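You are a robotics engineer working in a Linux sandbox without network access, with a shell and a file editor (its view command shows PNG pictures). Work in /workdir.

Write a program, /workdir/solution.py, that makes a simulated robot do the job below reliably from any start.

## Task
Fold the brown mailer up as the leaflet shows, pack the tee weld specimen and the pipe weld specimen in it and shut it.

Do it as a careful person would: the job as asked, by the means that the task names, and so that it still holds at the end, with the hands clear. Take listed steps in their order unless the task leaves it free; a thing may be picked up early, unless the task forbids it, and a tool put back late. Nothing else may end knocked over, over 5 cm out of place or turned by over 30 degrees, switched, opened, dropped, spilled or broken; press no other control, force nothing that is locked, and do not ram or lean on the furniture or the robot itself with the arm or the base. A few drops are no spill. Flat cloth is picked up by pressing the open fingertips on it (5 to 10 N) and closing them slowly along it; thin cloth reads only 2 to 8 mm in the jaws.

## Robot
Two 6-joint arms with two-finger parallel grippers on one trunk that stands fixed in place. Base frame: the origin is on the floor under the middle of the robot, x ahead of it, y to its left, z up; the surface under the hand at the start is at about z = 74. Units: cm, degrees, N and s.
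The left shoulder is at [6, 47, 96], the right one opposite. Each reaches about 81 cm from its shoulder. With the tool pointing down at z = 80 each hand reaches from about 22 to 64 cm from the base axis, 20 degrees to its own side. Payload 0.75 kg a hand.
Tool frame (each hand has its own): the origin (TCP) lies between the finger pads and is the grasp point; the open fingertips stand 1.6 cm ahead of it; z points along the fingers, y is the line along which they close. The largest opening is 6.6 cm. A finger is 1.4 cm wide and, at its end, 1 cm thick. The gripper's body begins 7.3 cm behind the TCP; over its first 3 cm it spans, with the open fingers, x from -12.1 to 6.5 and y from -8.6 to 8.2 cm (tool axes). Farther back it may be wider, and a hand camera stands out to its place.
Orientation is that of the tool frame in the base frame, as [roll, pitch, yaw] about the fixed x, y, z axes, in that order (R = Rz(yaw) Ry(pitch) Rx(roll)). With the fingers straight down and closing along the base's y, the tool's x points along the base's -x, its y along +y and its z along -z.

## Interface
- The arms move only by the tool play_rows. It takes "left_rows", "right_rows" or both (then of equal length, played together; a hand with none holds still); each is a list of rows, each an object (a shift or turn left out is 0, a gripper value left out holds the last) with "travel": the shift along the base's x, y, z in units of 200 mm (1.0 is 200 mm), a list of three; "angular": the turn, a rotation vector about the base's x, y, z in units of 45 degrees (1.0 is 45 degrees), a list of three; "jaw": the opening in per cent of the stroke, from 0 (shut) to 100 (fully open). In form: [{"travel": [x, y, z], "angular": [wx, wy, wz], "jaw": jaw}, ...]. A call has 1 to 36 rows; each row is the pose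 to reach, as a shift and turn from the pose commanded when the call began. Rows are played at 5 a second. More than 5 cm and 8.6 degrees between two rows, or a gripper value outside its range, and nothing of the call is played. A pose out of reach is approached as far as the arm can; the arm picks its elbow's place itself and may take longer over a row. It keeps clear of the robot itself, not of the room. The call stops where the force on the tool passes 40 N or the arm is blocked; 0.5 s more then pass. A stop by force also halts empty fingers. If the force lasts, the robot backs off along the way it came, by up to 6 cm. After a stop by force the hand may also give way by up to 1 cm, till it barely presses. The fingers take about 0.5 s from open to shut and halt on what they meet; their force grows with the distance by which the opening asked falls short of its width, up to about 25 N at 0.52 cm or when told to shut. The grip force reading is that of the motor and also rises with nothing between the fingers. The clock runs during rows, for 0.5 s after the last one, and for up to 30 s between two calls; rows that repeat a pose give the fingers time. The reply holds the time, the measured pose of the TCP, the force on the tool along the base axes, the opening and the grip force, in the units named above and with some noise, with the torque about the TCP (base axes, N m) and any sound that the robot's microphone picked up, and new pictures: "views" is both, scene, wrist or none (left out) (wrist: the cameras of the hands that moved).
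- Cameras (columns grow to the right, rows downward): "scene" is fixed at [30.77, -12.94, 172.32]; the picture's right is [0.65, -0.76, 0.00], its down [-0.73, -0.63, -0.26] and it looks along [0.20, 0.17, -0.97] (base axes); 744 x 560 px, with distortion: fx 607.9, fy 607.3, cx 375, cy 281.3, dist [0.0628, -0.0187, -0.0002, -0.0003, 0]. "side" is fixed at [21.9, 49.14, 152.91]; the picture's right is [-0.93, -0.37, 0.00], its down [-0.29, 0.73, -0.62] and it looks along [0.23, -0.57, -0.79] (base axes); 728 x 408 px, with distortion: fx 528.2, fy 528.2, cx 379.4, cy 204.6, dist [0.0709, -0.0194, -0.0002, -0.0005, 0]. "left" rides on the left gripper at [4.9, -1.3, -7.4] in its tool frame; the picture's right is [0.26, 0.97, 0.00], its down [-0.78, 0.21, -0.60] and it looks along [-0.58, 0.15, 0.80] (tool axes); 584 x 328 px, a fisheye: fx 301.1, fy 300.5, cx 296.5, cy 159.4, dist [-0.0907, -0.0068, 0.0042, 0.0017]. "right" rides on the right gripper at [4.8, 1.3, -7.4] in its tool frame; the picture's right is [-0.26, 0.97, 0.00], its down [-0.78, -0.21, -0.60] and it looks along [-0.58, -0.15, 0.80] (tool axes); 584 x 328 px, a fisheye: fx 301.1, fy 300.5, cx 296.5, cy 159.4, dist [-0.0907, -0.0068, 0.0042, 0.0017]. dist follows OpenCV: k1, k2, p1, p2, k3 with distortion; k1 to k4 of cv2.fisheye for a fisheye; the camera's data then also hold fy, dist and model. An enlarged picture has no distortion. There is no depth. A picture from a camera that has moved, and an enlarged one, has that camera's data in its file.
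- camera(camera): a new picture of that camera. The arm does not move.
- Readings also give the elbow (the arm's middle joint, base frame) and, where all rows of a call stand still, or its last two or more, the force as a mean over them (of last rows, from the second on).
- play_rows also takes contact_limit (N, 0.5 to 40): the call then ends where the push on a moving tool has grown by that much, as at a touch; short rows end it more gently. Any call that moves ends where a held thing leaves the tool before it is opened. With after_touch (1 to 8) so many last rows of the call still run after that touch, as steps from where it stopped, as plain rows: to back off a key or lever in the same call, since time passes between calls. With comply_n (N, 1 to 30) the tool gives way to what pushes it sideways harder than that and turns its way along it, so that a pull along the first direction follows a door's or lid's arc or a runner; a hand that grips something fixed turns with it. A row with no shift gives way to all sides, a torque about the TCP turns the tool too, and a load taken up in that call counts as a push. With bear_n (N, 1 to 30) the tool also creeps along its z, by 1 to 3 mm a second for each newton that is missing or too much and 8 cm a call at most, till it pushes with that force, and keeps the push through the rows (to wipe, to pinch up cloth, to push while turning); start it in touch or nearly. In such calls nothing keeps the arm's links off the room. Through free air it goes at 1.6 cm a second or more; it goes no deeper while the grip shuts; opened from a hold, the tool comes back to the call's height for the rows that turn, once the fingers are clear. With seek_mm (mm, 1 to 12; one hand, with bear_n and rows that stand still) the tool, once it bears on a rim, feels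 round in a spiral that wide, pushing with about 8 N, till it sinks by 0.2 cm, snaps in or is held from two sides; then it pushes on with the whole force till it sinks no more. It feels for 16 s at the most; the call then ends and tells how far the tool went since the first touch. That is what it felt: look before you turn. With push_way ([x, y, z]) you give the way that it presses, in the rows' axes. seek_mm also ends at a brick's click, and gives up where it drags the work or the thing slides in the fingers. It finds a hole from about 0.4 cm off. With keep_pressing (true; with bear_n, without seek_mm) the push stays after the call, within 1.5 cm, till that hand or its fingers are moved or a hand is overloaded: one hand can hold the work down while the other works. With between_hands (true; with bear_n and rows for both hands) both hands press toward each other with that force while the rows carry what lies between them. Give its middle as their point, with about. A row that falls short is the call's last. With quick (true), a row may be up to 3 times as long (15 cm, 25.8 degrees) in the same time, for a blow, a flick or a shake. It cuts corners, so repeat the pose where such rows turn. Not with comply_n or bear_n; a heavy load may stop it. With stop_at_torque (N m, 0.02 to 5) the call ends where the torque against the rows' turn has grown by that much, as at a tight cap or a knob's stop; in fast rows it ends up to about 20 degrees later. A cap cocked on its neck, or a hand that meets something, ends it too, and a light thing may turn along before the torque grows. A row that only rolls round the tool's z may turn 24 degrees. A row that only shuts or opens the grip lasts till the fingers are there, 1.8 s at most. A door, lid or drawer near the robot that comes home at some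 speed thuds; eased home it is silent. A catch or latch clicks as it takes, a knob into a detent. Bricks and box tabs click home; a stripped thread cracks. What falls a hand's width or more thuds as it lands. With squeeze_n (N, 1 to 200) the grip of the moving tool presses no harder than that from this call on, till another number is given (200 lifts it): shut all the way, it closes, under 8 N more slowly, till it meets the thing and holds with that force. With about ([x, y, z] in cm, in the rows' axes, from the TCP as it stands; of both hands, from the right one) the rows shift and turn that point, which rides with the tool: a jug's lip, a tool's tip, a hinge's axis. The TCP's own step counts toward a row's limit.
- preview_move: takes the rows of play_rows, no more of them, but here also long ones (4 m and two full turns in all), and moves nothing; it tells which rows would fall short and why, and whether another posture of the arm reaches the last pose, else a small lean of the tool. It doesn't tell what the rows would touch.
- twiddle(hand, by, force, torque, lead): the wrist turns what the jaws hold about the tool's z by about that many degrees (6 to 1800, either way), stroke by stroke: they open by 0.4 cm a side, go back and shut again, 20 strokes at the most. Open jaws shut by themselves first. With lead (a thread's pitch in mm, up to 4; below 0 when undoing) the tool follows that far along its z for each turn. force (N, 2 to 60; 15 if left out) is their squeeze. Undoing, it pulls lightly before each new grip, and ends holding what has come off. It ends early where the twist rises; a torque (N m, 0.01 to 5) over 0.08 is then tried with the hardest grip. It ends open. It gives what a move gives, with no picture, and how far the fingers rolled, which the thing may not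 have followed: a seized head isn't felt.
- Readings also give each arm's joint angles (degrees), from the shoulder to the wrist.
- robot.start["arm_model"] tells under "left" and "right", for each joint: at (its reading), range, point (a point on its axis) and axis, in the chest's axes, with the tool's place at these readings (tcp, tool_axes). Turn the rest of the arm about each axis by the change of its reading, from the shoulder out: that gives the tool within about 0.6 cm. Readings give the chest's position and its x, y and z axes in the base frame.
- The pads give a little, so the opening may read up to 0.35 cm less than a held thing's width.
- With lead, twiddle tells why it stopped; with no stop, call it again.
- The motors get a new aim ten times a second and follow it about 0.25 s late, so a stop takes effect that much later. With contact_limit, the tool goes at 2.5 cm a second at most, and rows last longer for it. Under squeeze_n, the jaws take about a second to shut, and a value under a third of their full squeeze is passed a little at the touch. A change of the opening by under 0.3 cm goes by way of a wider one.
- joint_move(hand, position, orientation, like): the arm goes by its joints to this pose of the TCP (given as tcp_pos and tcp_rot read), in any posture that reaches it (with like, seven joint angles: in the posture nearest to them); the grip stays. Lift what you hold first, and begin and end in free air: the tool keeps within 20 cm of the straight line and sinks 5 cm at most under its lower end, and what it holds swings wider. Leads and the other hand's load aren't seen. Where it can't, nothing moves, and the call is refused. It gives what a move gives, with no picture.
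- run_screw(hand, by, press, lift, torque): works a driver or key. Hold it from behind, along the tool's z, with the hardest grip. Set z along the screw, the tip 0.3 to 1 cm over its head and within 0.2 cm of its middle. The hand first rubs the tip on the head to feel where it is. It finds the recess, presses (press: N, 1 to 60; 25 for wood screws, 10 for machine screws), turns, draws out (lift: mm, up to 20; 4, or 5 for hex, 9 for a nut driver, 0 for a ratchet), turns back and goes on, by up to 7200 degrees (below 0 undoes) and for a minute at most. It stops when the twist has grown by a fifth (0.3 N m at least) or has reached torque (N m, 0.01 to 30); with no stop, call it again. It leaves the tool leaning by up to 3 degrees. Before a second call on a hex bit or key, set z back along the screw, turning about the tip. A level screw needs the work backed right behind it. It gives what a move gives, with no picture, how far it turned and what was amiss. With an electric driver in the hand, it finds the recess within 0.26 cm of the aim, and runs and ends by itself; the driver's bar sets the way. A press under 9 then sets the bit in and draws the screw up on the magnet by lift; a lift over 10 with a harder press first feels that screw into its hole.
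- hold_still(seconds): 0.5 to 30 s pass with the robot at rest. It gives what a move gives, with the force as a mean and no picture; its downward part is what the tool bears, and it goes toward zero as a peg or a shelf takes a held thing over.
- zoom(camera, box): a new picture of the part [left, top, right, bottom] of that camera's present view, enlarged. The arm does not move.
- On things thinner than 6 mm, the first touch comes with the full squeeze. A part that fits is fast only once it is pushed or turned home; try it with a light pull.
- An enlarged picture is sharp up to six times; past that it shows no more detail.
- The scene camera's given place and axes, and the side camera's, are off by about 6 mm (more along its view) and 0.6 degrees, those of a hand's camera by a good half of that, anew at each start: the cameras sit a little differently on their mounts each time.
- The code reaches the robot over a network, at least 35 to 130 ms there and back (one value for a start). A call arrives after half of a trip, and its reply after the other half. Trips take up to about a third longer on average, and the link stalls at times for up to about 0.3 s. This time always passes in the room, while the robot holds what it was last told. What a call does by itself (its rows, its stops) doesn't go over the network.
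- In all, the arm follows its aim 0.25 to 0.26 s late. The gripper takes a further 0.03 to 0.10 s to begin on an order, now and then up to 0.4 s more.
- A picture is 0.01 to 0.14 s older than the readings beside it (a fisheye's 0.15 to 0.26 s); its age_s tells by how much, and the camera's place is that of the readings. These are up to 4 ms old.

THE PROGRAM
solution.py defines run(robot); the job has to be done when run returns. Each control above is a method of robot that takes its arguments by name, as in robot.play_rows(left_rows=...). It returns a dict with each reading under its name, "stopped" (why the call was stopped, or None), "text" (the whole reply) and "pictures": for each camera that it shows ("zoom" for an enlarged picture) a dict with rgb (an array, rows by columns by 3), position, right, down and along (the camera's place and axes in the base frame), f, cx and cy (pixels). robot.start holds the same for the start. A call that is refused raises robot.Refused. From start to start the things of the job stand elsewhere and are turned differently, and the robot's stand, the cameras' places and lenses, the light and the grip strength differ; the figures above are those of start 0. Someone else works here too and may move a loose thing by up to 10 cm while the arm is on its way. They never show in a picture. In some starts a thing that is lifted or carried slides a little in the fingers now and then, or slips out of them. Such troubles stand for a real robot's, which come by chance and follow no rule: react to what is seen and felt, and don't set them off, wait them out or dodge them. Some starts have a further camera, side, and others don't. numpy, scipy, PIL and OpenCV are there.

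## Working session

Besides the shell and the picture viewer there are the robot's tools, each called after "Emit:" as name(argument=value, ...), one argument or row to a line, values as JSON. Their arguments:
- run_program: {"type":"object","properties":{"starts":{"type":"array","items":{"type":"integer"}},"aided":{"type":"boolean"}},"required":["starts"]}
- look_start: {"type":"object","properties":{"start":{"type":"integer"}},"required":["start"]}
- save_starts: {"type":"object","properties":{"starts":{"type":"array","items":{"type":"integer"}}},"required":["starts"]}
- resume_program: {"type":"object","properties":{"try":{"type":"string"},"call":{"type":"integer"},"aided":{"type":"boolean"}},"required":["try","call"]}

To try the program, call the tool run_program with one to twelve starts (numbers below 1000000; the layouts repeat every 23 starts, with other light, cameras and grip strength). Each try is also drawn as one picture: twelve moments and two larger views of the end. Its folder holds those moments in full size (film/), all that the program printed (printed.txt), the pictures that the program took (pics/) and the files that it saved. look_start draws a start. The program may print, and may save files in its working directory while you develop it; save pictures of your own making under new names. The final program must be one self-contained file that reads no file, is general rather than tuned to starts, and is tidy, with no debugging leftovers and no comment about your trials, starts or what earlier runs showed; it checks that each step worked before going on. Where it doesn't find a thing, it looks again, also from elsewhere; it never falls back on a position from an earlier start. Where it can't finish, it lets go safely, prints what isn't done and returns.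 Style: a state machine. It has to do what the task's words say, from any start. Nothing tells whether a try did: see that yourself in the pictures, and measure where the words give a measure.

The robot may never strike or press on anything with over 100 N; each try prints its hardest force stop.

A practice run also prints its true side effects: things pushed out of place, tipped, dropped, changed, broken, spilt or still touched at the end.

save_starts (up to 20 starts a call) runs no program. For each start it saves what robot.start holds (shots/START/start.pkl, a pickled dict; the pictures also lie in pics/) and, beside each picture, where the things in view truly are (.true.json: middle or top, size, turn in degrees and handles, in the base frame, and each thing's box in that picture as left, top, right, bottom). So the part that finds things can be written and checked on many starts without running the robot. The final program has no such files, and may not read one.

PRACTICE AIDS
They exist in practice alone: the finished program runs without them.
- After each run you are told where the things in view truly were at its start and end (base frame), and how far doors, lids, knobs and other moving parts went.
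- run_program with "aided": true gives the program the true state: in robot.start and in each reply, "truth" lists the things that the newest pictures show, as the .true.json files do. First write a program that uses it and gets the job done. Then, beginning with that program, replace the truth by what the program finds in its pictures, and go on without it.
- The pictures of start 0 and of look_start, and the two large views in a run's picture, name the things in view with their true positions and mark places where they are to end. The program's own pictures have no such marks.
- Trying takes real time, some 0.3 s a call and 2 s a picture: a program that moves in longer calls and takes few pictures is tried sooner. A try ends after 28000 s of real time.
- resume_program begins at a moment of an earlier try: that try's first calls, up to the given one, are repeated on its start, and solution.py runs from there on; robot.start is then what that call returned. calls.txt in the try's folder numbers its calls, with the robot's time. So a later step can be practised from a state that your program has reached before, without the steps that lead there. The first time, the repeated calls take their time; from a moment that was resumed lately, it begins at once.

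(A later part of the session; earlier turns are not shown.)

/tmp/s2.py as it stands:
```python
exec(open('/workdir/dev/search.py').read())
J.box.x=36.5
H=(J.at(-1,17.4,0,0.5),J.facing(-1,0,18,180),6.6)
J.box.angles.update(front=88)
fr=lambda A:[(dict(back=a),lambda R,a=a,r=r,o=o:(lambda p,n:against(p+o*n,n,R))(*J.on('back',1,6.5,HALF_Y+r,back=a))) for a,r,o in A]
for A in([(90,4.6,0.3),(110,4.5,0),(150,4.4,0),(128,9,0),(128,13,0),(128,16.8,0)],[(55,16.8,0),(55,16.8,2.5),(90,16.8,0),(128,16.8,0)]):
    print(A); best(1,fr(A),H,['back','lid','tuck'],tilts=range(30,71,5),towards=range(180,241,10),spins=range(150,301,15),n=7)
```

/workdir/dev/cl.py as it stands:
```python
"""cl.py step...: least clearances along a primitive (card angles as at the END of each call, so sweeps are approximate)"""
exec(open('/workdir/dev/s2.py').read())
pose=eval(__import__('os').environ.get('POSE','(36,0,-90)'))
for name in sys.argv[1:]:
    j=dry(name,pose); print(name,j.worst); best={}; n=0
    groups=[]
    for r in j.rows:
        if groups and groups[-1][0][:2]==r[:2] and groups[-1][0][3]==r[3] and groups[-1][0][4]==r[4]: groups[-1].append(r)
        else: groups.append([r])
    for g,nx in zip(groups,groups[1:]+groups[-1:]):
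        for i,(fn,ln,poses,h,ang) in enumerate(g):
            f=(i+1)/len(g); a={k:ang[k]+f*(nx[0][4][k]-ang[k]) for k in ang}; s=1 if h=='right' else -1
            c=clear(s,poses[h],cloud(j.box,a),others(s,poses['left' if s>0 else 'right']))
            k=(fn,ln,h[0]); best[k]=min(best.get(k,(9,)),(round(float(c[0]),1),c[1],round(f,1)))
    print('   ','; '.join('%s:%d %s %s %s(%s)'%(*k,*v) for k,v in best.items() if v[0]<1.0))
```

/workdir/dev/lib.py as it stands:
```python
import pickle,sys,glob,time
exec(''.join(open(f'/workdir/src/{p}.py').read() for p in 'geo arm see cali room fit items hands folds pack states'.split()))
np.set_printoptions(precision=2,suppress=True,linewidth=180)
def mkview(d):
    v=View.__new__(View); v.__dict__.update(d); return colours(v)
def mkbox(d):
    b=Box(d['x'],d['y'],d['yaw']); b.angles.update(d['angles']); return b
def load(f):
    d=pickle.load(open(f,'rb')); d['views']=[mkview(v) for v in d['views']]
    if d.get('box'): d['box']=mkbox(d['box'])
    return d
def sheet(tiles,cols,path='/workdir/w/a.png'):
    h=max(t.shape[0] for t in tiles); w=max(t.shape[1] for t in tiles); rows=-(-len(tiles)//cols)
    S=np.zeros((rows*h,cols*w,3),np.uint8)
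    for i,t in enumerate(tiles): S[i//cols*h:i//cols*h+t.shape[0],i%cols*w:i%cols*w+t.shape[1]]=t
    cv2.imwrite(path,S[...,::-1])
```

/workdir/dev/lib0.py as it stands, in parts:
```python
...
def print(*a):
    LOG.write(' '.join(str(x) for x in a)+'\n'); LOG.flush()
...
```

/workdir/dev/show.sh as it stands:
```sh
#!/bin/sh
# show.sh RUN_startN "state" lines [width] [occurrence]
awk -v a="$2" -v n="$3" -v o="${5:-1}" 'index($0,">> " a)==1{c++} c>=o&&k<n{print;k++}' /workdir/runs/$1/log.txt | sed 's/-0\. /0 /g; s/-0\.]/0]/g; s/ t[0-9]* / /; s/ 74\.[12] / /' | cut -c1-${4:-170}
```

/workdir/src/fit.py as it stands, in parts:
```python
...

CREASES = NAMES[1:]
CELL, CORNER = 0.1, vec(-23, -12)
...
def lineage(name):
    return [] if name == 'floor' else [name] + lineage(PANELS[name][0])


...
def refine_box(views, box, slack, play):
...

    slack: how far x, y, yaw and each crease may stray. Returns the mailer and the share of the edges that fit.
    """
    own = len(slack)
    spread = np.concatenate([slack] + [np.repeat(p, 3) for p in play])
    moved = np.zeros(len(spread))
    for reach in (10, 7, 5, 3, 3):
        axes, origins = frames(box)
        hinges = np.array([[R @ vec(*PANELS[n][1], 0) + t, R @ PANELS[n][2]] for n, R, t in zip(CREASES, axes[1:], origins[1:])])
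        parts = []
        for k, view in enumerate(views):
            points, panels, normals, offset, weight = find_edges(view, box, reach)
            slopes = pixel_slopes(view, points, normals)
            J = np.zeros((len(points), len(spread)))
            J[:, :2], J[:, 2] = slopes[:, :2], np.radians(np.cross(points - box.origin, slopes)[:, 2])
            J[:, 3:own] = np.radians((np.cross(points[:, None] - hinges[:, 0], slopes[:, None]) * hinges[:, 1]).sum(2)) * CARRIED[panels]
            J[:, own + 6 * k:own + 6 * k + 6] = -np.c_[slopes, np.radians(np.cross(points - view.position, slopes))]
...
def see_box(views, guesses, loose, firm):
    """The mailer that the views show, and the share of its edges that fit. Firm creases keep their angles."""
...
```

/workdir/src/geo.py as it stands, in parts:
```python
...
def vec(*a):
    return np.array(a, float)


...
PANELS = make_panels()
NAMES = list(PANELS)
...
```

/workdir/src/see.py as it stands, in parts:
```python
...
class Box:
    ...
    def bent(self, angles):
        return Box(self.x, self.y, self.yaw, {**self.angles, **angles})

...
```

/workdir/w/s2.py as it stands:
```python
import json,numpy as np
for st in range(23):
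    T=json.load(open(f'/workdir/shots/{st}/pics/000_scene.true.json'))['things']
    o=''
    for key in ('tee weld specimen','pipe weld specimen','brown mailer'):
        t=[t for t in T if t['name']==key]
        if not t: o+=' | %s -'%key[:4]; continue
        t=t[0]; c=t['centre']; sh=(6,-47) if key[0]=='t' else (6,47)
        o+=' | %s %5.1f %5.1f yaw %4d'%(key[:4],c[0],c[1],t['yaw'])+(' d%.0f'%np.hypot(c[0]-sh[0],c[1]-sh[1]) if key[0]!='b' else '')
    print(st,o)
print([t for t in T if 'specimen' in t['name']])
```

```bash
cd /workdir && cat > w/t1.py <<'E'
exec(open('/workdir/dev/lib.py').read())
for f in ['runs/059_start60/look206.pkl','runs/059_start63/look191.pkl']+sorted(glob.glob('runs/059_start74/look23*'))[:1]+sorted(glob.glob('runs/059_start78/look19*'))[:1]+sorted(glob.glob('runs/059_start66/look17*'))[:1]:
    d=load(f); G=[mkbox(g) for g in d['guesses']]
    print(f,d['truth']['box'],d['truth']['front'],d['truth']['back'], len(G), G[0].origin, G[0].angles['front'])
    G2=G+[g.bent({'floor':g.angles['back']}) for g in G]
    t=time.time(); b,q=see_box(d['views'],G2,d['loose'],d['firm']); print('  ',round(time.time()-t,1),round(q,2),b.origin,round(b.yaw),{k:round(b.angles[k]) for k in ('floor','front','back')})
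    G3=[G[0].bent({'floor':G[0].angles['back']})]
    t=time.time(); b,q=see_box(d['views'],G3,d['loose'],d['firm']); print('  ',round(time.time()-t,1),round(q,2),b.origin,round(b.yaw),{k:round(b.angles[k]) for k in ('floor','front','back')})
E
ls runs/059_start{63,74,78,66}/look* | tr '\n' ' '; OMP_NUM_THREADS=1 python3 w/t1.py
```

```text
runs/059_start63/look133.pkl runs/059_start63/look155.pkl runs/059_start63/look174.pkl runs/059_start63/look191.pkl runs/059_start63/look196.pkl runs/059_start66/look087.pkl runs/059_start66/look098.pkl runs/059_start66/look123.pkl runs/059_start66/look142.pkl runs/059_start66/look161.pkl runs/059_start66/look175.pkl runs/059_start66/look180.pkl runs/059_start66/look195.pkl runs/059_start66/look217.pkl runs/059_start66/look240.pkl runs/059_start66/look260.pkl runs/059_start66/look280.pkl runs/059_start66/look317.pkl runs/059_start66/look336.pkl runs/059_start66/look355.pkl runs/059_start66/look389.pkl runs/059_start66/look420.pkl runs/059_start66/look448.pkl runs/059_start66/look467.pkl runs/059_start66/look488.pkl runs/059_start66/look505.pkl runs/059_start66/look538.pkl runs/059_start74/look122.pkl runs/059_start74/look137.pkl runs/059_start74/look150.pkl runs/059_start74/look178.pkl runs/059_start74/look198.pkl runs/059_start74/look218.pkl runs/059_start74/look235.pkl runs/059_start74/look240.pkl runs/059_start78/look108.pkl runs/059_start78/look139.pkl runs/059_start78/look163.pkl runs/059_start78/look182.pkl runs/059_start78/look198.pkl runs/059_start78/look203.pkl runs/059_start60/look206.pkl (np.float64(41.72695306662998), np.float64(-0.5862445248275796), np.float64(-85.706134372332), 77.4, 38) 77.4 37.8 16 [36.21  0.36 74.  ] 60.510996640127644
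   2.8 0.63 [40.55 -0.67 74.  ] -86 {'floor': 39, 'front': 75, 'back': 40}
   2.4 0.64 [40.55 -0.66 74.  ] -86 {'floor': 39, 'front': 74, 'back': 40}
runs/059_start63/look191.pkl (np.float64(40.74057509538275), np.float64(-0.9131473936481108), np.float64(-84.28137467121124), 75.7, 18) 76.6 37.7 16 [36.24  0.17 74.  ] 60.478105573914206
   2.7 0.33 [40.58 -0.9  74.  ] -85 {'floor': 0, 'front': 60, 'back': 24}
   2.4 0.19 [38.04 -1.06 74.  ] -85 {'floor': 39, 'front': 52, 'back': 40}
runs/059_start74/look235.pkl (np.float64(41.78325207408785), np.float64(-0.48057647928294767), np.float64(-82.78220351526842), 77.4, 38) 74.2 38.1 16 [36.35  0.22 74.  ] 61.38238603781185
   2.7 0.64 [40.56 -0.65 74.  ] -83 {'floor': 40, 'front': 70, 'back': 41}
   2.5 0.64 [40.56 -0.65 74.  ] -83 {'floor': 40, 'front': 70, 'back': 41}
runs/059_start78/look198.pkl (np.float64(41.55954273996763), np.float64(-0.9917251257031565), np.float64(-86.28464850586037), 76.9, 31) 73.9 38.5 16 [36.24 -0.06 74.  ] 61.1675093706546
   2.7 0.26 [39.57 -1.16 74.  ] -86 {'floor': 40, 'front': 59, 'back': 45}
   2.6 0.26 [39.54 -1.08 74.  ] -86 {'floor': 40, 'front': 60, 'back': 45}
runs/059_start66/look175.pkl (np.float64(40.71458548236989), np.float64(-1.0935220316528442), np.float64(-83.64185483137322), 75.3, 13) 77.8 38.9 16 [36.15  0.08 74.  ] 61.76173609166958
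   2.7 0.35 [40.67 -1.11 74.  ] -85 {'floor': 0, 'front': 63, 'back': 28}
   2.0 0.2 [37.45 -1.46 74.  ] -85 {'floor': 39, 'front': 50, 'back': 36}
```

```bash
cd /workdir && dev/show.sh 059_start62 "folding the back wall" 16 200; echo; dev/show.sh 059_start65 "folding the right ears" 14 200; grep -h "out of reach" runs/059_start65/log.txt | cut -c1-300
```

```text
>> folding the back wall #183 t334
  hold_down #184 l[-17.8 0 12.1] e[0. 0 0.1] g6.6 |
  press #185 l[-17.9 0. 1.5] e[-0.1 0. 0.2] g6.6 |
  press #188 l[-17.8 0.1 0.3] e[0.2 0.1 0.4] g6.6 |
  press #189 l[-17.8 0.1 0.3] e[0.3 0.1 0.6] g6.6 |
  set_back #190 r[6. 20.3 7.5] e[-0.2 -0.3 -0.2] g0.0 |
  set_back.sweep #191 r[6.5 -3.7 14.2] e[0.3 0.6 0.1] g0.0 | box(35.3 -0.5 74.3 -95 1) lid=6
  set_back #192 r[6.5 3.3 4.7] e[0.3 0.4 0.1] g0.0 | back=94 lid=1
  set_back.sweep #193 r[6.7 1.8 2.9] e[0.5 0.9 0.2] g0.0 | box(33.7 -0.6 -100 0) back=91
  set_back #194 r[6.7 1.5 2.1] e[0.5 0.9 0.2] g0.0 | box(33.4 -0.6 -101 0) back=87
  set_back #195 r[6.6 1.1 1.4] e[0.4 0.7 0.2] g0.0 | box(33.0 -0.6 -102 0) wingR=8 back=84
  set_back.sweep #197 r[6.4 6.2 4.6] e[0.2 0 0] g0.0 | box(32.7 -0.6 -103 0) wingR=10 back=62
  set_back #198 r[21. 0.1 10.1] e[0. 0.1 0.1] g0.0 |
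  set_back.rise #199 l[-18.1 0. 11.6] e[0. 0. -0.2] g6.6 |
  look.travel #200 r[21.9 -4.5 19.] e[-0.1 0. 0.] g6.6 l[-21.9 -4.4 19.] e[0.1 0.1 0] g6.6 |
LOOK #204 q[0.62] (32.3 -0.2 -103) back=57 | err back-5

>> folding the right ears #216 t414
  hold_wall #217 l[2.7 -5.2 7.6] e[0.1 0.1 0.] g4.0 |
  hold_wall #221 l[2.6 -5.2 3.2] e[0 0.1 0.1] g0.6 |
  hold_wall #222 l[2.6 -5.2 3.2] e[0 0.1 0.] g0.3 | back=82 front=86
!! #223 None ['right hand out of reach, approached as far as the arm can: row 13 (row 13: the arm would m']
  fold_ear #224 r[17.9 -8.8 3.7] e[0. 0.1 0.] g0.0 |
!! trouble: a pose was out of reach @ ['fold_ears', 'fold_ear']
  withdraw #225 l[0.6 -5.8 12.8] e[0. 0. -0.1] g2.3 |
  withdraw #226 r[24.3 -8.8 10.2] e[-0.2 0.1 0] g2.0 |
  look.travel #227 r[22.2 -2.4 19.1] e[-0.1 0.1 0.1] g6.6 l[-21.4 -6.4 19.] e[0.1 0.1 0.] g6.4 |
LOOK #231 q[0.58] (35.7 -0.1 -95) fearR=-12 bearR=-1 | err
!! not reached: folding the right ears
>> folding the right ears #231 t446
  hold_wall #232 l[2.7 -5.3 7.7] e[0.1 0. 0.1] g4.0 |
!! #223 None ['right hand out of reach, approached as far as the arm can: row 13 (row 13: the arm would m']
!! trouble: a pose was out of reach @ ['fold_ears', 'fold_ear']
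!! #236 None ['right hand out of reach, approached as far as the arm can: row 13 (row 13: the arm would m']
!! trouble: a pose was out of reach @ ['fold_ears', 'fold_ear']
```

```bash
cd /workdir && awk '/>> locking the right side/{c++} c>=1' runs/059_start65/log.txt | sed 's/ t[0-9]* / /' | cut -c1-190 | head -92
```

```text
>> locking the right side #308 t656
  hold_wall #309 l[-5.5 -5.3 7.8] e[0. 0. 0.2] g4.0 |
  hold_wall #312 l[-5.3 -5.3 3.1] e[0.2 -0. -0.1] g0.6 |
  hold_wall #313 l[-5.3 -5.2 3.1] e[0.2 0. -0.] g0.2 |
  straighten_back.travel #314 r[14.4 7.9 4.7] e[0.1 -0.1 -0.2] g0.0 |
  straighten_back #315 r[7.4 7.6 3.6] e[0.1 -0.3 -0.2] g0.0 |
  straighten_back #316 r[7.5 6.3 4.3] e[0.2 0.3 -0.1] g0.0 | back=88 front=88
  straighten_back #317 r[15.5 8.2 4.5] e[0.2 0.2 -0.3] g0.0 | back=84 front=86
  raise_side.travel #318 r[24. -2. 1.6] e[-0.1 0. 0.1] g0.0 |
  raise_side #319 l[-5.9 -5.3 3.7] e[0.2 -0. -0.1] g0.2 | box(38.0 -0.2 75.7 -95 10)
  raise_side #320 r[20.2 -2.2 1.3] e[0. -0.2 0.1] g0.0 |
  raise_side #321 l[-5.4 -5.3 3.2] e[0.1 -0. 0.] g0.2 | box(38.0 -0.2 74.3 -94 1) innerR=4 topR=5 outerR=10
  raise_side.sweep #322 r[10.7 -1.6 10.] e[0.2 0.4 0.1] g0.0 | innerR=6 topR=6 outerR=84 bearR=88
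  roll_side #323 l[-5.4 -5.3 3.1] e[0.1 -0.1 -0.1] g0.2 | front=89
  roll_side #325 r[7.8 -1.9 2.4] e[-0.1 0.1 0.2] g3.7 | innerR=64 topR=81 outerR=90
  roll_side #326 r[8.1 -2. 1.4] e[-0.2 0. 0.2] g2.8 | innerR=71 topR=88
  roll_side #327 r[8.4 -2. 1.4] e[-0.1 -0. 0.2] g2.0 | innerR=87 topR=80
!! #328 stopped in row 3 (right hand): the held thing left the tool; the commanded pose is now the []
  roll_side #330 r[8.9 -1.9 1.5] e[-0.1 0.1 0.1] g0.9 | innerR=110 topR=70
  roll_side #331 r[8.9 -1.9 1.5] e[-0. 0.1 0.1] g0.9 |
  roll_side #332 r[9. -1.9 1.5] e[-0. 0.1 0.1] g0.9 |
  roll_side #333 r[8.8 -1.8 1.4] e[-0.2 0.2 1.2] g0.9 F29 |
  roll_side #334 r[9.3 -2. 1.8] e[0.3 0. -0.6] g0.9 | box(38.0 -0.5 74.3 -94 1)
  roll_side #335 r[9.3 -2. 1.9] e[0.3 0. -0.5] g0.9 F19 |
  roll_side #336 r[8.9 -1.8 1.4] e[-0.1 0.2 0.7] g0.9 | box(38.2 -0.1 74.2 -95 0)
  roll_side #337 r[9.4 -2. 2.1] e[0.5 -0. -0.9] g0.9 | box(37.9 -0.7 74.5 -95 2)
  roll_side #338 r[9.4 -2. 2.1] e[0.5 -0. -0.8] g0.9 |
  roll_side #339 r[8.9 -1.8 1.4] e[-0.1 0.2 0.5] g0.9 | box(38.2 -0.2 74.2 -95 0)
  roll_side #340 r[9. -3. 8.7] e[-0. 0.1 -0.2] g2.5 | innerR=66 topR=46 outerR=52 bearR=82
  roll_side.travel #341 r[22.3 -2.7 19.] e[-0. 0. 0.] g6.4 | back=82
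  leave_wall #342 l[-5.7 -5.1 14.] e[-0.2 0.2 -0.1] g4.0 |
  look.travel #343 r[22.4 -2.8 19.] e[0.1 -0. 0.] g6.4 l[-21.6 -5.9 19.3] e[-0. 0.3 0.3] g6.6 |
LOOK #347 q[0.66] (37.5 -0.2 -95) outerR=51 innerR=55 | err
!! not reached: locking the right side
>> locking the right side #347 t740
  hold_wall #348 l[-5.6 -5.2 8.] e[-0.1 0.2 0.4] g4.0 |
  hold_wall #353 l[-5.6 -5.3 3.1] e[-0.1 -0. -0.] g0.5 |
  hold_wall #354 l[-5.6 -5.3 3.1] e[-0.1 -0. -0.1] g0.2 | front=86
  straighten_back.travel #355 r[14.6 7.7 4.9] e[0.3 -0.1 0.] g0.0 |
  straighten_back #356 r[7.4 7.6 3.8] e[0.1 -0.2 -0.1] g0.0 |
  straighten_back #357 r[7.7 6.2 4.2] e[0.4 0.3 -0.1] g0.0 | outerR=50 back=86
  straighten_back #358 r[15.3 7.8 4.8] e[0. -0. -0.1] g0.0 | back=84
  catch_side.travel #359 r[16.3 0.1 5.8] e[0. -0.1 0.1] g6.6 |
  catch_side #360 r[10.5 0.3 5.2] e[0.2 0.1 0.] g6.6 | topR=48 outerR=56
  catch_side.sweep #361 r[6.8 -1.2 6.6] e[0.3 0.2 -0.] g6.6 | topR=46 outerR=90 bearR=89
  roll_side #362 l[-5.7 -5.2 3.1] e[-0.2 -0. -0.1] g0.2 | front=88
  roll_side #363 r[7.7 -2. 2.3] e[-0.2 -0. 0.1] g3.7 | innerR=88 topR=58 outerR=87 back=82
  roll_side #364 r[8.1 -2. 1.4] e[-0.2 0. 0.1] g3.0 | innerR=93 topR=65
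  roll_side #365 r[8.5 -2. 1.3] e[-0. 0. 0.1] g2.2 | innerR=98 topR=69 outerR=89
  roll_side #366 r[9. -1.8 1.3] e[-0. 0.2 -0.1] g0.9 | box(38.5 -0.1 74.2 -95 0) innerR=111
  roll_side #367 r[9. -1.8 1.3] e[-0. 0.2 -0.1] g0.9 |
  roll_side #368 r[9. -1.9 1.4] e[0.1 0.1 -0.] g0.8 |
   sound #369 heard: click
  roll_side #369 r[9. -1.8 0.9] e[0. 0.2 0.7] g0.9 F19 | innerR=100 topR=80
  roll_side #370 r[8.9 -3. 8.] e[-0. 0.1 -0.1] g2.5 |
  roll_side.travel #371 r[22.4 -2.6 19.1] e[0.1 0.1 0.1] g6.4 |
  leave_wall #372 l[-5.4 -5.2 13.9] e[0.1 0.1 -0.2] g4.0 |
  look.travel #373 r[22.4 -2.6 19.1] e[0.1 -0. 0.1] g6.4 l[-21.7 -6.1 19.3] e[-0.2 0.2 0.3] g6.6 |
LOOK #377 q[0.65] (37.9 -0.1 -95) outerR=90 innerR=87 | err topR+14 innerR-14
>> locking the left side #377 t805
  hold_wall #378 r[5.6 -5.4 7.6] e[0.1 -0. 0.] g4.0 |
  hold_wall #383 r[5.5 -5.4 3.2] e[-0. -0.1 0.] g0.6 |
  hold_wall #384 r[5.5 -5.4 3.2] e[-0. -0.1 0.] g0.3 | front=86
  straighten_back.travel #385 l[-14.5 7.8 5.2] e[-0.2 0.1 0.3] g0.0 |
  straighten_back #386 l[-7.5 7.5 4.1] e[-0.2 -0.2 0.2] g0.0 |
  straighten_back #387 l[-7.8 6.3 4.4] e[-0.5 0.3 0.1] g0.0 F20 | box(38.7 0.0 74.2 -93 1)
  straighten_back #388 l[-15.7 7.9 5.1] e[-0.4 0.2 0.2] g0.0 F19 |
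  raise_side.travel #389 l[-23.3 -1.9 5.3] e[-0.1 0.1 0.3] g0.0 |
  raise_side #390 l[-19.3 -1.8 5.] e[-0.2 0.2 0.3] g0.0 |
  raise_side.sweep #391 l[-10.8 -1.5 10.2] e[-0.4 0.5 0.3] g0.0 | bearL=88 outerL=84 innerL=4 topL=4 fearL=89
  roll_side #392 r[5.5 -5.3 3.2] e[0. -0.1 0.] g0.3 | front=88
  roll_side #394 l[-7.7 -1.8 2.9] e[0.2 0.2 0.6] g3.7 | outerL=90 innerL=49 topL=91
  roll_side #395 l[-8.1 -1.8 1.8] e[0.2 0.2 0.5] g3.0 | innerL=65
  roll_side #396 l[-8.5 -1.8 1.7] e[0.1 0.2 0.4] g2.2 | innerL=81 topL=85
!! #397 stopped in row 3 (left hand): the held thing left the tool; the commanded pose is now the  []
  roll_side #399 l[-8.9 -1.9 1.6] e[0.1 0.1 0.2] g1.2 | innerL=108 topL=70
  roll_side #400 l[-8.9 -1.9 1.6] e[0.1 0.1 0.2] g0.9 | innerL=110
  roll_side #401 l[-8.9 -1.9 1.6] e[0.1 0.1 0.2] g0.9 |
  roll_side #402 l[-8.8 -1.8 1.5] e[0.2 0.2 1.3] g0.9 F28 | innerL=108 topL=72
  roll_side #403 l[-9.1 -2.1 1.8] e[-0.1 -0.1 -0.6] g0.9 |
  roll_side #404 l[-9.1 -2. 1.9] e[-0.1 -0. -0.5] g0.9 |
  roll_side #405 l[-8.9 -1.8 1.5] e[0.1 0.2 0.8] g0.9 |
  roll_side #406 l[-9.3 -2.2 2.] e[-0.3 -0.2 -0.9] g0.9 | box(38.5 0.3 74.4 -94 1)
  roll_side #407 l[-9.3 -2.1 2.1] e[-0.3 -0.1 -0.8] g0.9 |
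  roll_side #408 l[-8.9 -1.8 1.5] e[0.1 0.2 0.6] g0.9 | box(38.9 -0.1 74.3 -94 1)
  roll_side #409 l[-8.9 -2.9 8.9] e[0.1 0.2 -0.] g2.5 | innerL=106
  roll_side.travel #410 l[-21.5 -6.3 19.] e[0.1 0.1 -0.] g6.6 |
  leave_wall #411 r[5.5 -5.4 14.4] e[-0. -0.1 0.2] g4.0 |
  look.travel #412 r[22.2 -2.6 19.5] e[-0.1 0. 0.5] g6.6 l[-21.5 -6.3 19.] e[0. -0. -0.] g6.6 |
LOOK #416 q[0.63] (38.2 -0.1 -95) outerL=90 innerL=86 | err topR+14 innerR-14 topL+19 innerL-20
>> packing the tee specimen #416 t894
   grip tee right tilt 16 width 0.8
```

```bash
cd /workdir && for s in 62 65 66 67 71 72; do echo == $s; awk '/>> /{p=0} />> folding the back wall/{p=1} p' runs/059_start$s/log.txt | grep -E "set_back|LOOK|press" | sed 's/ t[0-9]* / /' | tail -10 | grep -v rise| cut -c1-150; grep -c "heard: click" runs/059_start$s/log.txt; done
```

```text
== 62
  set_back #224 r[6. 17.6 11.7] e[-0.2 -0.3 -0.1] g0.0 |
  set_back.sweep #225 r[6.4 -3.9 14.1] e[0.2 0.4 -0.1] g0.0 | lid=5
  set_back #226 r[6.3 2.9 5.] e[0.1 -0. 0.4] g0.0 | back=120 lid=1
  set_back.sweep #227 r[6.3 1.8 3.6] e[0.1 1. 1.] g0.0 | bearR=-2 back=138 bearL=-2
  set_back #228 r[6.2 1.7 3.3] e[-0. 1.1 1.4] g0.0 | bearR=-7 back=141 bearL=-7
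  set_back #229 r[6.1 1.9 3.] e[-0.1 1.5 1.7] g0.0 | bearR=-12 back=143 bearL=-12
  set_back.sweep #231 r[6.3 6.2 4.5] e[0.1 -0.1 -0.1] g0.0 | bearR=-15 wingR=7 back=89 bearL=-15
  set_back #232 r[21. 0.2 10.1] e[-0. 0.2 0.1] g0.0 |
LOOK #238 q[0.59] (35.7 -0.1 -91) back=89 | err
2
== 65
  set_back #202 r[6.2 20.3 7.3] e[-0. -0.4 -0.2] g0.0 |
  set_back.sweep #203 r[6.4 -3.8 14.1] e[0.2 0.4 0.] g0.0 | box(36.3 -0.2 74.3 -95 1) lid=6
  set_back #204 r[6.4 3.3 4.8] e[0.2 0.4 0.2] g0.0 | back=101 lid=0
  set_back.sweep #205 r[6.2 1.4 3.2] e[0. 0.6 0.6] g0.0 | back=132
  set_back #206 r[6.2 1.3 2.8] e[-0. 0.7 0.9] g0.0 | back=136
  set_back #207 r[6.1 1.3 2.6] e[-0.1 1. 1.4] g0.0 | bearR=-4 back=138 bearL=-4
  set_back.sweep #209 r[6.3 6.2 4.5] e[0.1 -0.1 -0.1] g0.0 | bearR=-1 back=84 bearL=-1
  set_back #210 r[20.8 0.2 10.] e[-0.2 0.2 -0.] g0.0 |
LOOK #216 q[0.51] (35.3 -0.1 -95) back=84 | err
1
== 66
  set_back #203 r[6.1 20.5 7.1] e[-0.1 -0.3 -0.2] g0.0 |
  set_back.sweep #204 r[6.4 -3.7 14.1] e[0.2 0.5 -0.] g0.0 | box(35.6 -0.2 74.7 -91 2) lid=6
  set_back #205 r[6.3 3. 4.9] e[0.1 0.1 0.3] g0.0 | box(35.5 -0.2 74.2 -91 0) back=120 lid=1
  set_back.sweep #206 r[6.2 1.7 3.6] e[0. 0.9 1.] g0.0 | bearR=-3 back=138 bearL=-3
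  set_back #207 r[6.2 1.7 3.3] e[0. 1.1 1.4] g0.0 | bearR=-7 back=141 bearL=-7
  set_back #208 r[6.1 1.7 3.1] e[-0.1 1.4 1.9] g0.0 F20 | bearR=-13 back=143 bearL=-13
  set_back.sweep #210 r[6.3 6.3 4.4] e[0.1 -0. -0.2] g0.0 | bearR=-14 back=89 bearL=-14
  set_back #211 r[20.9 0.1 10.] e[-0.1 0.1 -0.] g0.0 |
LOOK #217 q[0.59] (35.3 -0.2 -92) back=88 | err
2
== 67
  set_back #210 r[6.1 20.8 7.4] e[-0.1 0.1 -0.2] g0.0 |
  set_back.sweep #211 r[6.3 -3.8 14.1] e[0.1 0.5 -0.] g0.0 | box(36.3 0.2 74.5 -91 2) lid=6
  set_back #212 r[6.3 3.1 4.9] e[0.1 0.2 0.3] g0.0 | box(36.4 0.2 74.2 -91 0) back=117 lid=1
  set_back.sweep #213 r[6.2 1.6 3.5] e[0. 0.8 0.9] g0.0 | bearL=-2 bearR=-2 back=138
  set_back #214 r[6.2 1.6 3.3] e[0. 1. 1.4] g0.0 | bearL=-6 bearR=-6 back=140
  set_back #215 r[6.1 1.6 3.] e[-0.1 1.3 1.8] g0.0 F20 | bearL=-12 bearR=-12 back=143
  set_back.sweep #217 r[6.3 6.2 4.5] e[0.1 -0.1 -0.2] g0.0 | back=88
  set_back #218 r[20.9 0.1 9.8] e[-0.1 0.1 -0.2] g0.0 |
LOOK #224 q[0.59] (36.5 -0.0 -91) back=89 | err
2
== 71
  set_back #207 r[6. 20.3 7.6] e[-0.2 -0.3 -0.2] g0.0 |
  set_back.sweep #208 r[6.5 -3.8 14.2] e[0.3 0.5 0.1] g0.0 | lid=6
  set_back #209 r[6.3 3. 5.] e[0.1 0.1 0.4] g0.0 | back=118 lid=1
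  set_back.sweep #210 r[6.3 1.6 3.5] e[0.1 0.7 0.9] g0.0 | bearL=-2 back=138 bearR=-2
  set_back #211 r[6.2 1.5 3.2] e[0. 0.9 1.3] g0.0 | bearL=-6 back=140 bearR=-6
  set_back #212 r[6.1 1.6 2.9] e[-0.1 1.2 1.7] g0.0 | bearL=-12 back=143 bearR=-12
  set_back.sweep #214 r[6.3 6.2 4.5] e[0.1 -0.1 -0.1] g0.0 | back=88
  set_back #215 r[20.9 0.1 10.] e[-0.1 0.1 -0.] g0.0 |
LOOK #221 q[0.59] (37.0 0.1 -90) back=88 | err
2
== 72
  set_back #202 r[6.1 20.3 7.4] e[-0.1 -0.3 -0.4] g0.0 |
  set_back.sweep #203 r[6.5 -3.8 14.2] e[0.3 0.5 0.] g0.0 | box(36.4 1.7 74.5 -93 2) lid=6
  set_back #204 r[6.4 3.1 4.9] e[0.2 0.2 0.3] g0.0 | box(36.4 1.7 74.1 -93 0) back=114 lid=1
  set_back.sweep #205 r[6.3 1.5 3.4] e[0.1 0.7 0.8] g0.0 | back=136
  set_back #206 r[6.2 1.6 3.1] e[0. 1. 1.2] g0.0 | bearL=-5 back=139 bearR=-5
  set_back #207 r[6.1 1.6 2.9] e[-0.1 1.2 1.7] g0.0 | bearL=-9 back=142 bearR=-9
  set_back.sweep #209 r[6.3 6.2 4.4] e[0.1 -0.1 -0.2] g0.0 | bearL=-12 back=88 bearR=-12
  set_back #210 r[20.9 0.1 10.] e[-0.1 0.1 -0.] g0.0 |
LOOK #216 q[0.54] (36.1 1.9 -92) back=88 | err
2
```

```bash
cd /workdir && cat dev/reach.py; for p in "(36,0,-90)" "(35.3,-0.1,-95)" "(33.5,0,-96)"; do POSE=$p python3 dev/cl.py earsR; done; awk '/>> folding the right ears/{c++} c>=2' runs/059_start65/log.txt | sed 's/ t[0-9]* / /' | cut -c1-150 | head -24
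```

```text
"""reach.py [step...]: joint margins of each primitive over box poses (no robot)."""
exec(open('/workdir/dev/lib.py').read())
st=pickle.load(open('/workdir/shots/14/start.pkl','rb'))
class Rb:
    start=st
    class Refused(Exception): pass
class Dry(Job):
    def follow(self,stops,hold=0,**k):
        f=sys._getframe(1)
        while f.f_code.co_name in('move','go','sweep','travel','rise','press','<dictcomp>'): f=f.f_back
        for arm,row in stops.items():
            for tip,R,jaw,q in row:
                m=np.minimum(q-LOW,HIGH-q); m[2]=min(m[2],q[2]-20); m=m-(2,1.5,1.5,5,5,5); j=m.argmin()
                if m[j]<self.worst[0]: self.worst=(m[j],'%s:%d %s j%d=%.0f'%(f.f_code.co_name,f.f_lineno,arm.name[0],j+1,q[j]))
                self.rows.append((f.f_code.co_name,f.f_lineno,{a.name:((tip,R,jaw) if a is arm else (*a.aim,a.jaw)) for a in self.arms.values()},arm.name,dict(self.box.angles)))
            arm.aim,arm.jaw,arm.aim_q=row[-1][:2],row[-1][2],row[-1][3]; arm.q=arm.aim_q; arm.read=arm.aim; arm.gap=arm.jaw
    def settle(self,*a,**k): pass
    def wait(self,*a,**k): pass
    def creep(self,arm,shift,rows): self.go(arm,(arm.aim[0]+shift,),speed=2)
    def look_inside(self,arm): pass
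    def check_grip(self,*a): pass
A0=dict(back=40,wingR=4); A1=dict(A0,front=60); A2=dict(A0,front=85); A3=dict(A2,back=85); A4=dict(A3,fearR=88,bearR=88); A5=dict(A4,fearL=88,bearL=88); A6=dict(A5,outerL=38)
A7=dict(A6,outerR=90,topR=90,innerR=90); A8=dict(A7,outerL=90,topL=90,innerL=90); A9=dict(A8,wingR=92,wingL=92); A10=dict(A9,tuck=46)
STEPS=dict(raise_front=(A0,lambda j:j.raise_front(j.box)),set_front=(A1,lambda j:j.set_front()),set_back=(A2,lambda j:j.set_back()),earsR=(A3,lambda j:j.fold_ears(1)),earsL=(A4,lambda j:j.fold_ears(-1)),
 startL=(A5,lambda j:j.start_side(-1)),lockR=(A6,lambda j:j.lock_side(1)),relockR=(dict(A6,outerR=52,topR=50,innerR=50),lambda j:j.lock_side(1)),lockL=(A7,lambda j:j.lock_side(-1)),wingR=(A8,lambda j:j.fold_wing(1)),wingL=(dict(A8,wingR=92),lambda j:j.fold_wing(-1)),
 tuck=(A9,lambda j:j.fold_tuck()),shut=(A10,lambda j:j.shut_lid()),slide=(A3,lambda j:j.slide(Box(37,0,-90))))
def dry(name,pose):
    global LOW,HIGH
    j=Dry(Rb); LOW,HIGH=j.left.low.copy(),j.left.high.copy()
    for a in j.arms.values(): a.low=a.low-12; a.high=a.high+12
    j.box=Box(*pose).bent(STEPS[name][0]); j.worst=(99,''); j.rows=[]
    for s in (1,-1):
        a=j.hand(s); t,R,jaw=j.look_pose(s); a.q=a.aim_q=a.solve(t,R,HOME); a.aim=a.read=(t,R)
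    try: STEPS[name][1](j)
    except Trouble as e: j.worst=(-20,str(e)[-40:])
    return j
if __name__=='__main__':
  poses=eval(os.environ.get('POSES','[(37,0,-90),(39,3,-90),(39,-3,-90),(35,3,-96),(35,-3,-84),(38,0,-96),(38,0,-84)]')) if (os:=__import__('os')) else 0
  for name in sys.argv[1:] or STEPS:
    r=[dry(name,p).worst for p in poses]; print('%-11s'%name,' '.join('%4.0f'%w[0] for w in r),'|',min(r)[1],'|',r[0][1])
earsR (np.float64(13.487751097666973), 'fold_ear:1517 r j6=-157')
    hold_wall:1484 l 0.1 roo/front(1.0); hold_wall:1485 l 0.1 roo/front(0.5); fold_ear:1517 r 0.6 bul/wingR(1.0); fold_ear:1519 r 0.6 tip/bearR(0.3)
earsR (np.float64(7.332959550465091), 'fold_ear:1517 r j6=-163')
    hold_wall:1484 l 0.1 roo/front(1.0); hold_wall:1485 l 0.1 roo/front(0.5); fold_ear:1516 r -1.2 rai/trunk(0.9); fold_ear:1517 r -0.2 rai/trunk(0.0); fold_ear:1519 r 0.6 tip/bearR(0.3)
earsR (np.float64(4.1835498644574045), 'fold_ear:1517 r j6=-166')
    hold_wall:1484 l 0.1 roo/front(1.0); hold_wall:1485 l 0.1 roo/front(0.5); fold_ear:1516 r -1.9 rai/trunk(1.0); fold_ear:1517 r -1.9 rai/trunk(0.0); fold_ear:1519 r 0.6 tip/bearR(0.3); leave_wall:1491 l 0.7 rai/trunk(0.2)
>> folding the right ears #231 t446
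  hold_wall #232 l[2.7 -5.3 7.7] e[0.1 0. 0.1] g4.0 |
  hold_wall #234 l[2.7 -5.3 3.2] e[0.1 0. 0.] g0.6 |
  hold_wall #235 l[2.7 -5.3 3.2] e[0.1 0. 0.] g0.3 | box(36.6 -0.2 74.2 -95 0)
!! #236 None ['right hand out of reach, approached as far as the arm can: row 13 (row 13: the arm would m']
  fold_ear #237 r[17.9 -9. 3.6] e[-0. 0. -0.] g0.0 |
!! trouble: a pose was out of reach @ ['fold_ears', 'fold_ear']
  withdraw #238 l[0.7 -5.8 12.8] e[0.1 0. -0.1] g2.2 |
  withdraw #239 r[24.4 -8.7 10.1] e[-0.1 0.2 -0.] g2.0 |
  look.travel #240 r[22.3 -2.5 19.1] e[-0. 0.1 0.1] g6.6 l[-21.4 -6.4 19.1] e[0.1 0. 0.1] g6.6 |
LOOK #244 q[0.57] (35.9 -0.2 -95) fearR=-12 bearR=-0 | err
!! not reached: folding the right ears
>> folding the right ears #244 t477
  hold_wall #245 l[2.5 -5.3 7.7] e[-0.1 0.1 0.1] g4.0 |
  hold_wall #249 l[2.7 -5.2 3.3] e[0.1 0.1 0.1] g0.6 |
  hold_wall #250 l[2.7 -5.2 3.2] e[0.1 0.1 0.1] g0.3 | box(36.9 -0.2 74.2 -94 0)
  fold_ear #251 r[12.7 -9.1 2.4] e[0.2 -0.3 0.2] g0.0 |
  fold_ear.sweep #252 r[7.3 -2.8 2.6] e[0.4 0.4 -0.] g0.0 | box(37.2 0.0 74.1 -94 0) fearR=152 back=80
  fold_ear.sweep #254 r[10.4 -2.4 2.7] e[-0.1 -0. 0.1] g0.0 | fearR=90
  fold_ear #255 r[20. 0.2 7.9] e[-0. 0.2 -0.1] g0.0 |
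  fold_ear #256 r[13. 7.8 2.3] e[-0.1 -0.3 0.1] g0.0 |
  fold_ear.sweep #257 r[7.3 3.5 2.5] e[0.4 0.3 -0.1] g0.0 | bearR=139 back=85
  fold_ear.sweep #259 r[10.8 2.3 2.5] e[0.1 -0.1 -0.2] g0.0 | bearR=82 back=82
  fold_ear #260 r[19.9 0.1 8.] e[-0.1 0.1 -0.] g0.0 |
```

```bash
cd /workdir && awk '/>> locking the left side/{c++} c>=1' runs/059_start66/log.txt | sed 's/ t[0-9]* / /' | cut -c1-190 | head -66
```

```text
>> locking the left side #317 t715
  hold_wall #318 r[5.4 -5.2 7.8] e[-0.1 0.1 0.1] g4.0 |
  hold_wall #321 r[5.5 -5.3 3.] e[0. 0. -0.1] g0.7 |
  hold_wall #322 r[5.5 -5.3 3.] e[-0. 0. -0.1] g0.3 |
  raise_side.travel #323 l[-22.3 -1.5 7.4] e[0.7 0.5 1.9] g0.0 |
  raise_side #324 l[-18.5 -1.7 6.8] e[0.4 0.3 1.6] g0.0 |
  raise_side.sweep #325 l[-10.1 -1.3 11.6] e[0.3 0.7 1.7] g0.0 | front=86 outerL=88 topL=4 innerL=4 bearL=89
  roll_side #326 r[5.5 -5.2 3.1] e[-0. -0. -0.1] g0.3 | front=88
!! #328 stopped in row 18 (left hand): the force on the tool passed its limit at 40 N (the reading []
  roll_side #329 l[-7.2 -0.7 6.3] e[-0.1 0.1 -0.] g3.9 | box(35.7 -0.5 74.2 -92 0) fearL=98 outerL=91 topL=81 innerL=8 bearL=94
!! trouble: stopped in row 18 (left hand): the force on the tool passed its limit at 40 N (the readings are from @ ['lock_side', 'roll_side']
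  withdraw #330 l[-7.7 -2.3 16.1] e[-0. 0. -0.1] g5.9 | innerL=1
  withdraw #331 r[7.7 -5.1 12.9] e[0.1 0.2 0.] g2.2 | topL=43
  look.travel #332 r[22.2 -3.2 19.3] e[0.1 0.4 0.3] g6.6 l[-21.8 -5.3 19.] e[-0. 0.1 0.] g6.5 | fearL=94 outerL=51 bearL=87
LOOK #336 q[0.59] (35.7 -0.4 -92) outerL=95 innerL=1 | err outerL+44 topL-42
!! not reached: locking the left side
>> locking the left side #336 t766
  hold_wall #337 r[5.6 -5. 7.9] e[0.1 0.3 0.3] g4.0 |
  hold_wall #340 r[5.5 -5.3 3.1] e[0. -0. 0.] g0.6 |
  hold_wall #341 r[5.5 -5.3 3.1] e[-0. -0. -0.] g0.2 |
  raise_side.travel #342 l[-15.1 -2. 10.2] e[-0.1 -0. 0.1] g0.0 |
  raise_side #343 l[-11.1 -2. 10.] e[-0.1 0. 0.1] g0.0 | outerL=59 topL=53
  raise_side.sweep #344 l[-10.6 -1.8 9.9] e[-0.1 0.2 0.] g0.0 | front=86 outerL=62
  roll_side #345 r[5.6 -5.2 3.2] e[0.1 -0. 0.1] g0.2 | front=88
!! #347 stopped in row 14 (left hand): the force on the tool passed its limit at 40 N (the reading []
  roll_side #348 l[-6.9 -1.2 6.6] e[-0. 0.1 0.1] g4.8 | box(36.1 -0.7 74.1 -92 0) outerL=90 topL=76 innerL=7 bearL=92
!! trouble: stopped in row 14 (left hand): the force on the tool passed its limit at 40 N (the readings are from @ ['lock_side', 'roll_side']
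  withdraw #349 l[-8.1 -2.5 16.2] e[0. 0.1 -0.1] g6.6 | topL=44 innerL=1
  withdraw #350 r[7.7 -5.1 13.] e[0.1 0.2 0.1] g2.3 |
  look.travel #351 r[22.4 -3.1 19.6] e[0.2 0.5 0.6] g6.6 l[-21.7 -5.2 19.2] e[0.1 0.2 0.2] g6.6 | outerL=51 bearL=87
LOOK #355 q[0.6] (36.1 -0.6 -92) outerL=58 innerL=19 | err outerL+7 topL-26 innerL+18
!! not reached: locking the left side
>> locking the left side #355 t812
  hold_wall #356 r[5.9 -4.8 8.2] e[0.4 0.5 0.5] g4.0 |
  hold_wall #360 r[5.5 -5.4 3.1] e[-0. -0.1 -0.] g0.7 |
  hold_wall #361 r[5.5 -5.3 3.1] e[-0. 0. -0.] g0.2 |
  straighten_back.travel #362 l[-14.5 7.4 4.8] e[-0.2 -0.2 -0.2] g0.0 |
  straighten_back #363 l[-7.3 7.4 3.8] e[-0. -0.2 -0.2] g0.0 |
  straighten_back #364 l[-7.6 6.4 4.2] e[-0.3 0.5 -0.2] g0.0 F19 | box(36.0 -0.4 74.2 -91 1)
  straighten_back #365 l[-15.3 7.8 5.] e[-0. 0.1 -0.1] g0.0 |
  raise_side.travel #366 l[-20.8 -1.8 7.9] e[0.1 0.2 0.1] g0.0 |
  raise_side #367 l[-16.9 -2.1 7.5] e[-0.1 -0.1 -0.1] g0.0 | front=86
  raise_side.sweep #368 l[-10.6 -1.8 9.9] e[-0.2 0.2 -0.] g0.0 | outerL=66 topL=50
  roll_side #369 r[5.4 -5.2 3.3] e[-0.1 -0. 0.1] g0.2 |
  roll_side #371 l[-7.8 -1.8 2.5] e[0.1 0.2 0.2] g3.7 | front=88 outerL=90 topL=98 innerL=44 bearL=90
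  roll_side #372 l[-8.2 -1.8 1.4] e[0. 0.2 0.2] g2.9 | fearL=92 innerL=60
!! #373 stopped in row 2 (left hand): the held thing left the tool; the commanded pose is now the  []
  roll_side #375 l[-8.7 -1.9 1.5] e[-0.1 0.1 0.2] g2.1 | fearL=89 topL=79 innerL=88
!! #376 stopped in row 3 (left hand): the held thing left the tool; the commanded pose is now the  []
  roll_side #378 l[-9. -1.8 1.5] e[-0. 0.2 0.1] g0.9 | box(36.3 -0.7 74.2 -92 0) topL=69 innerL=111
  roll_side #379 l[-9. -1.8 1.5] e[-0. 0.2 0.1] g0.9 | topL=74 innerL=106
  roll_side #380 l[-9. -1.8 1.6] e[-0.1 0.2 0.1] g0.9 |
   sound #381 heard: click
  roll_side #381 l[-9. -1.7 1.] e[-0. 0.3 0.7] g0.9 | topL=84 innerL=97
  roll_side #382 l[-9. -3.1 8.1] e[0. 0.1 -0.] g2.5 |
  roll_side.travel #383 l[-21.7 -5.2 19.1] e[0.1 0.2 0.1] g6.6 |
  leave_wall #384 r[5.6 -5. 14.4] e[0.1 0.3 0.2] g3.9 |
  look.travel #385 r[22.6 -2.9 19.7] e[0.4 0.7 0.7] g6.5 l[-21.8 -5.3 19.1] e[0. 0.1 0.1] g6.6 |
LOOK #389 q[0.69] (36.3 -0.7 -92) outerL=90 innerL=90 | err
>> packing the tee specimen #389 t889
   grip tee right tilt 16 width 0.8
  hover.travel #390 r[28.7 16.1 9.8] e[0.5 0.7 0.6] g6.5 |
CLOSE #392 tee(50.8 -29.9 342) m0.15 err(-0.2 -0.1 0)
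  hover #393 r[28.7 16.3 5.] e[0.5 0.7 0.7] g6.5 |
CLOSE #395 tee(50.8 -29.9 342) m0.13 err(-0.2 -0.1 0)
  hover #396 r[28.7 16.2 5.] e[0.5 0.7 0.7] g6.5 |
```

```bash
cd /workdir && cp -r src /tmp/src_059 && python3 - <<'E'
def sub(p,*pairs):
    p='/workdir/src/'+p; s=open(p).read()
    for a,b in zip(pairs[::2],pairs[1::2]):
        assert s.count(a)==1,(p,a,s.count(a)); s=s.replace(a,b)
    open(p,'w').write(s)
open('/workdir/dev/sub.py','w').write('''def sub(p,*pairs):
    p='/workdir/'+(p if '/' in p else 'src/'+p); s=open(p).read()
    for a,b in zip(pairs[::2],pairs[1::2]):
        assert s.count(a)==1,(p,a,s.count(a)); s=s.replace(a,b)
    open(p,'w').write(s)
''')
sub('fit.py',"CREASES = NAMES[1:]","CREASES = NAMES                                     # the floor's angle is its tip about its back edge",
"return [] if name == 'floor' else [name] + lineage(PANELS[name][0])","return [name] + lineage(PANELS[name][0]) if name else []",
"zip(CREASES, axes[1:], origins[1:])","zip(CREASES, axes, origins)")
E
cat > w/t1.py <<'E'
exec(open('/workdir/dev/lib.py').read())
for f in 'runs/059_start60/look206.pkl runs/059_start63/look191.pkl runs/059_start74/look235.pkl runs/059_start78/look198.pkl runs/059_start66/look175.pkl runs/059_start66/look161.pkl runs/059_start66/look195.pkl'.split():
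    d=load(f); G=[mkbox(g) for g in d['guesses']]
    print(f,vec(*d['truth']['box']),d['truth']['front'],d['truth']['back'])
    G2=G+[g.bent({'floor':g.angles['back']}) for g in G]
    for GG in (G,G2):
      for loose in (['floor','front'],[n for n in CREASES if n not in d['firm'] and 'top' not in n]):
        t=time.time(); b,q=see_box(d['views'],GG,loose,d['firm']); print('  ',round(time.time()-t,1),round(q,2),b.origin,round(b.yaw),{k:round(v) for k,v in b.angles.items() if abs(v)>5})
E
OMP_NUM_THREADS=1 python3 w/t1.py
```

```text
runs/059_start60/look206.pkl [ 41.73  -0.59 -85.71  77.4   38.  ] 77.4 37.8
   2.8 0.65 [40.67 -0.66 74.  ] -86 {'floor': 38, 'front': 78, 'back': 37}
   5.7 0.73 [40.7  -0.65 74.  ] -86 {'floor': 38, 'front': 78, 'back': 34, 'wingR': 8, 'fearL': -6}
   2.9 0.65 [40.67 -0.66 74.  ] -86 {'floor': 38, 'front': 78, 'back': 38}
   5.8 0.65 [40.67 -0.65 74.  ] -86 {'floor': 38, 'front': 77, 'back': 37, 'wingR': 5, 'fearL': -5}
runs/059_start63/look191.pkl [ 40.74  -0.91 -84.28  75.7   18.  ] 76.6 37.7
   2.9 0.57 [40.6 -0.9 74. ] -85 {'floor': 18, 'front': 76, 'back': 37, 'wingR': 6}
   5.5 0.69 [40.61 -0.91 74.  ] -85 {'floor': 18, 'front': 77, 'back': 36, 'wingR': 7}
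   3.3 0.57 [40.6 -0.9 74. ] -85 {'floor': 18, 'front': 76, 'back': 37, 'wingR': 6}
   5.9 0.69 [40.61 -0.91 74.  ] -85 {'floor': 18, 'front': 77, 'back': 36, 'wingR': 7}
runs/059_start74/look235.pkl [ 41.78  -0.48 -82.78  77.4   38.  ] 74.2 38.1
   2.9 0.66 [40.69 -0.63 74.  ] -83 {'floor': 38, 'front': 73, 'back': 39, 'wingR': 5}
   5.7 0.72 [40.74 -0.6  74.  ] -83 {'floor': 38, 'front': 73, 'back': 35, 'wingR': 9, 'fearL': -5}
   3.1 0.66 [40.68 -0.63 74.  ] -83 {'floor': 38, 'front': 72, 'back': 39, 'wingR': 5}
   5.7 0.66 [40.68 -0.62 74.  ] -83 {'floor': 38, 'front': 72, 'back': 38, 'wingR': 7}
runs/059_start78/look198.pkl [ 41.56  -0.99 -86.28  76.9   31.  ] 73.9 38.5
   2.7 0.59 [40.8  -0.94 74.  ] -86 {'floor': 31, 'front': 73, 'back': 38, 'wingR': 6}
   5.4 0.57 [40.85 -0.92 74.  ] -86 {'floor': 31, 'front': 74, 'back': 34, 'tuck': 46, 'wingR': 8, 'fearL': -6}
   2.8 0.57 [40.78 -0.94 74.  ] -86 {'floor': 31, 'front': 73, 'back': 38, 'wingR': 6}
   5.3 0.56 [40.78 -0.94 74.  ] -86 {'floor': 31, 'front': 72, 'back': 38}
runs/059_start66/look175.pkl [ 40.71  -1.09 -83.64  75.3   13.  ] 77.8 38.9
   2.9 0.6 [40.65 -1.12 74.  ] -84 {'floor': 13, 'front': 77, 'back': 38}
   5.4 0.71 [40.65 -1.12 74.  ] -84 {'floor': 13, 'front': 78, 'back': 37, 'tuck': 14, 'wingR': 10, 'wingL': 6}
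   3.0 0.6 [40.65 -1.12 74.  ] -84 {'floor': 13, 'front': 77, 'back': 38}
   5.5 0.71 [40.65 -1.12 74.  ] -84 {'floor': 13, 'front': 78, 'back': 37, 'tuck': 14, 'wingR': 10, 'wingL': 6}
runs/059_start66/look161.pkl [ 36.11   0.08 -89.64  74.1    0.  ] 61.4 39.6
   2.1 0.53 [36.15  0.07 74.  ] -90 {'front': 61, 'back': 40}
   3.3 0.53 [36.15  0.07 74.  ] -90 {'front': 61, 'back': 40}
   2.1 0.53 [36.15  0.07 74.  ] -90 {'front': 61, 'back': 40}
   3.6 0.53 [36.15  0.07 74.  ] -90 {'front': 61, 'back': 40}
runs/059_start66/look195.pkl [ 35.91  -0.02 -89.64  74.1    0.  ] 77.6 38.5
   1.9 0.63 [35.87 -0.03 74.  ] -90 {'front': 82, 'back': 34}
   3.2 0.64 [35.86 -0.03 74.  ] -90 {'front': 81, 'back': 36}
   2.0 0.63 [35.87 -0.03 74.  ] -90 {'front': 82, 'back': 34}
   3.3 0.64 [35.86 -0.03 74.  ] -90 {'front': 81, 'back': 36}
```

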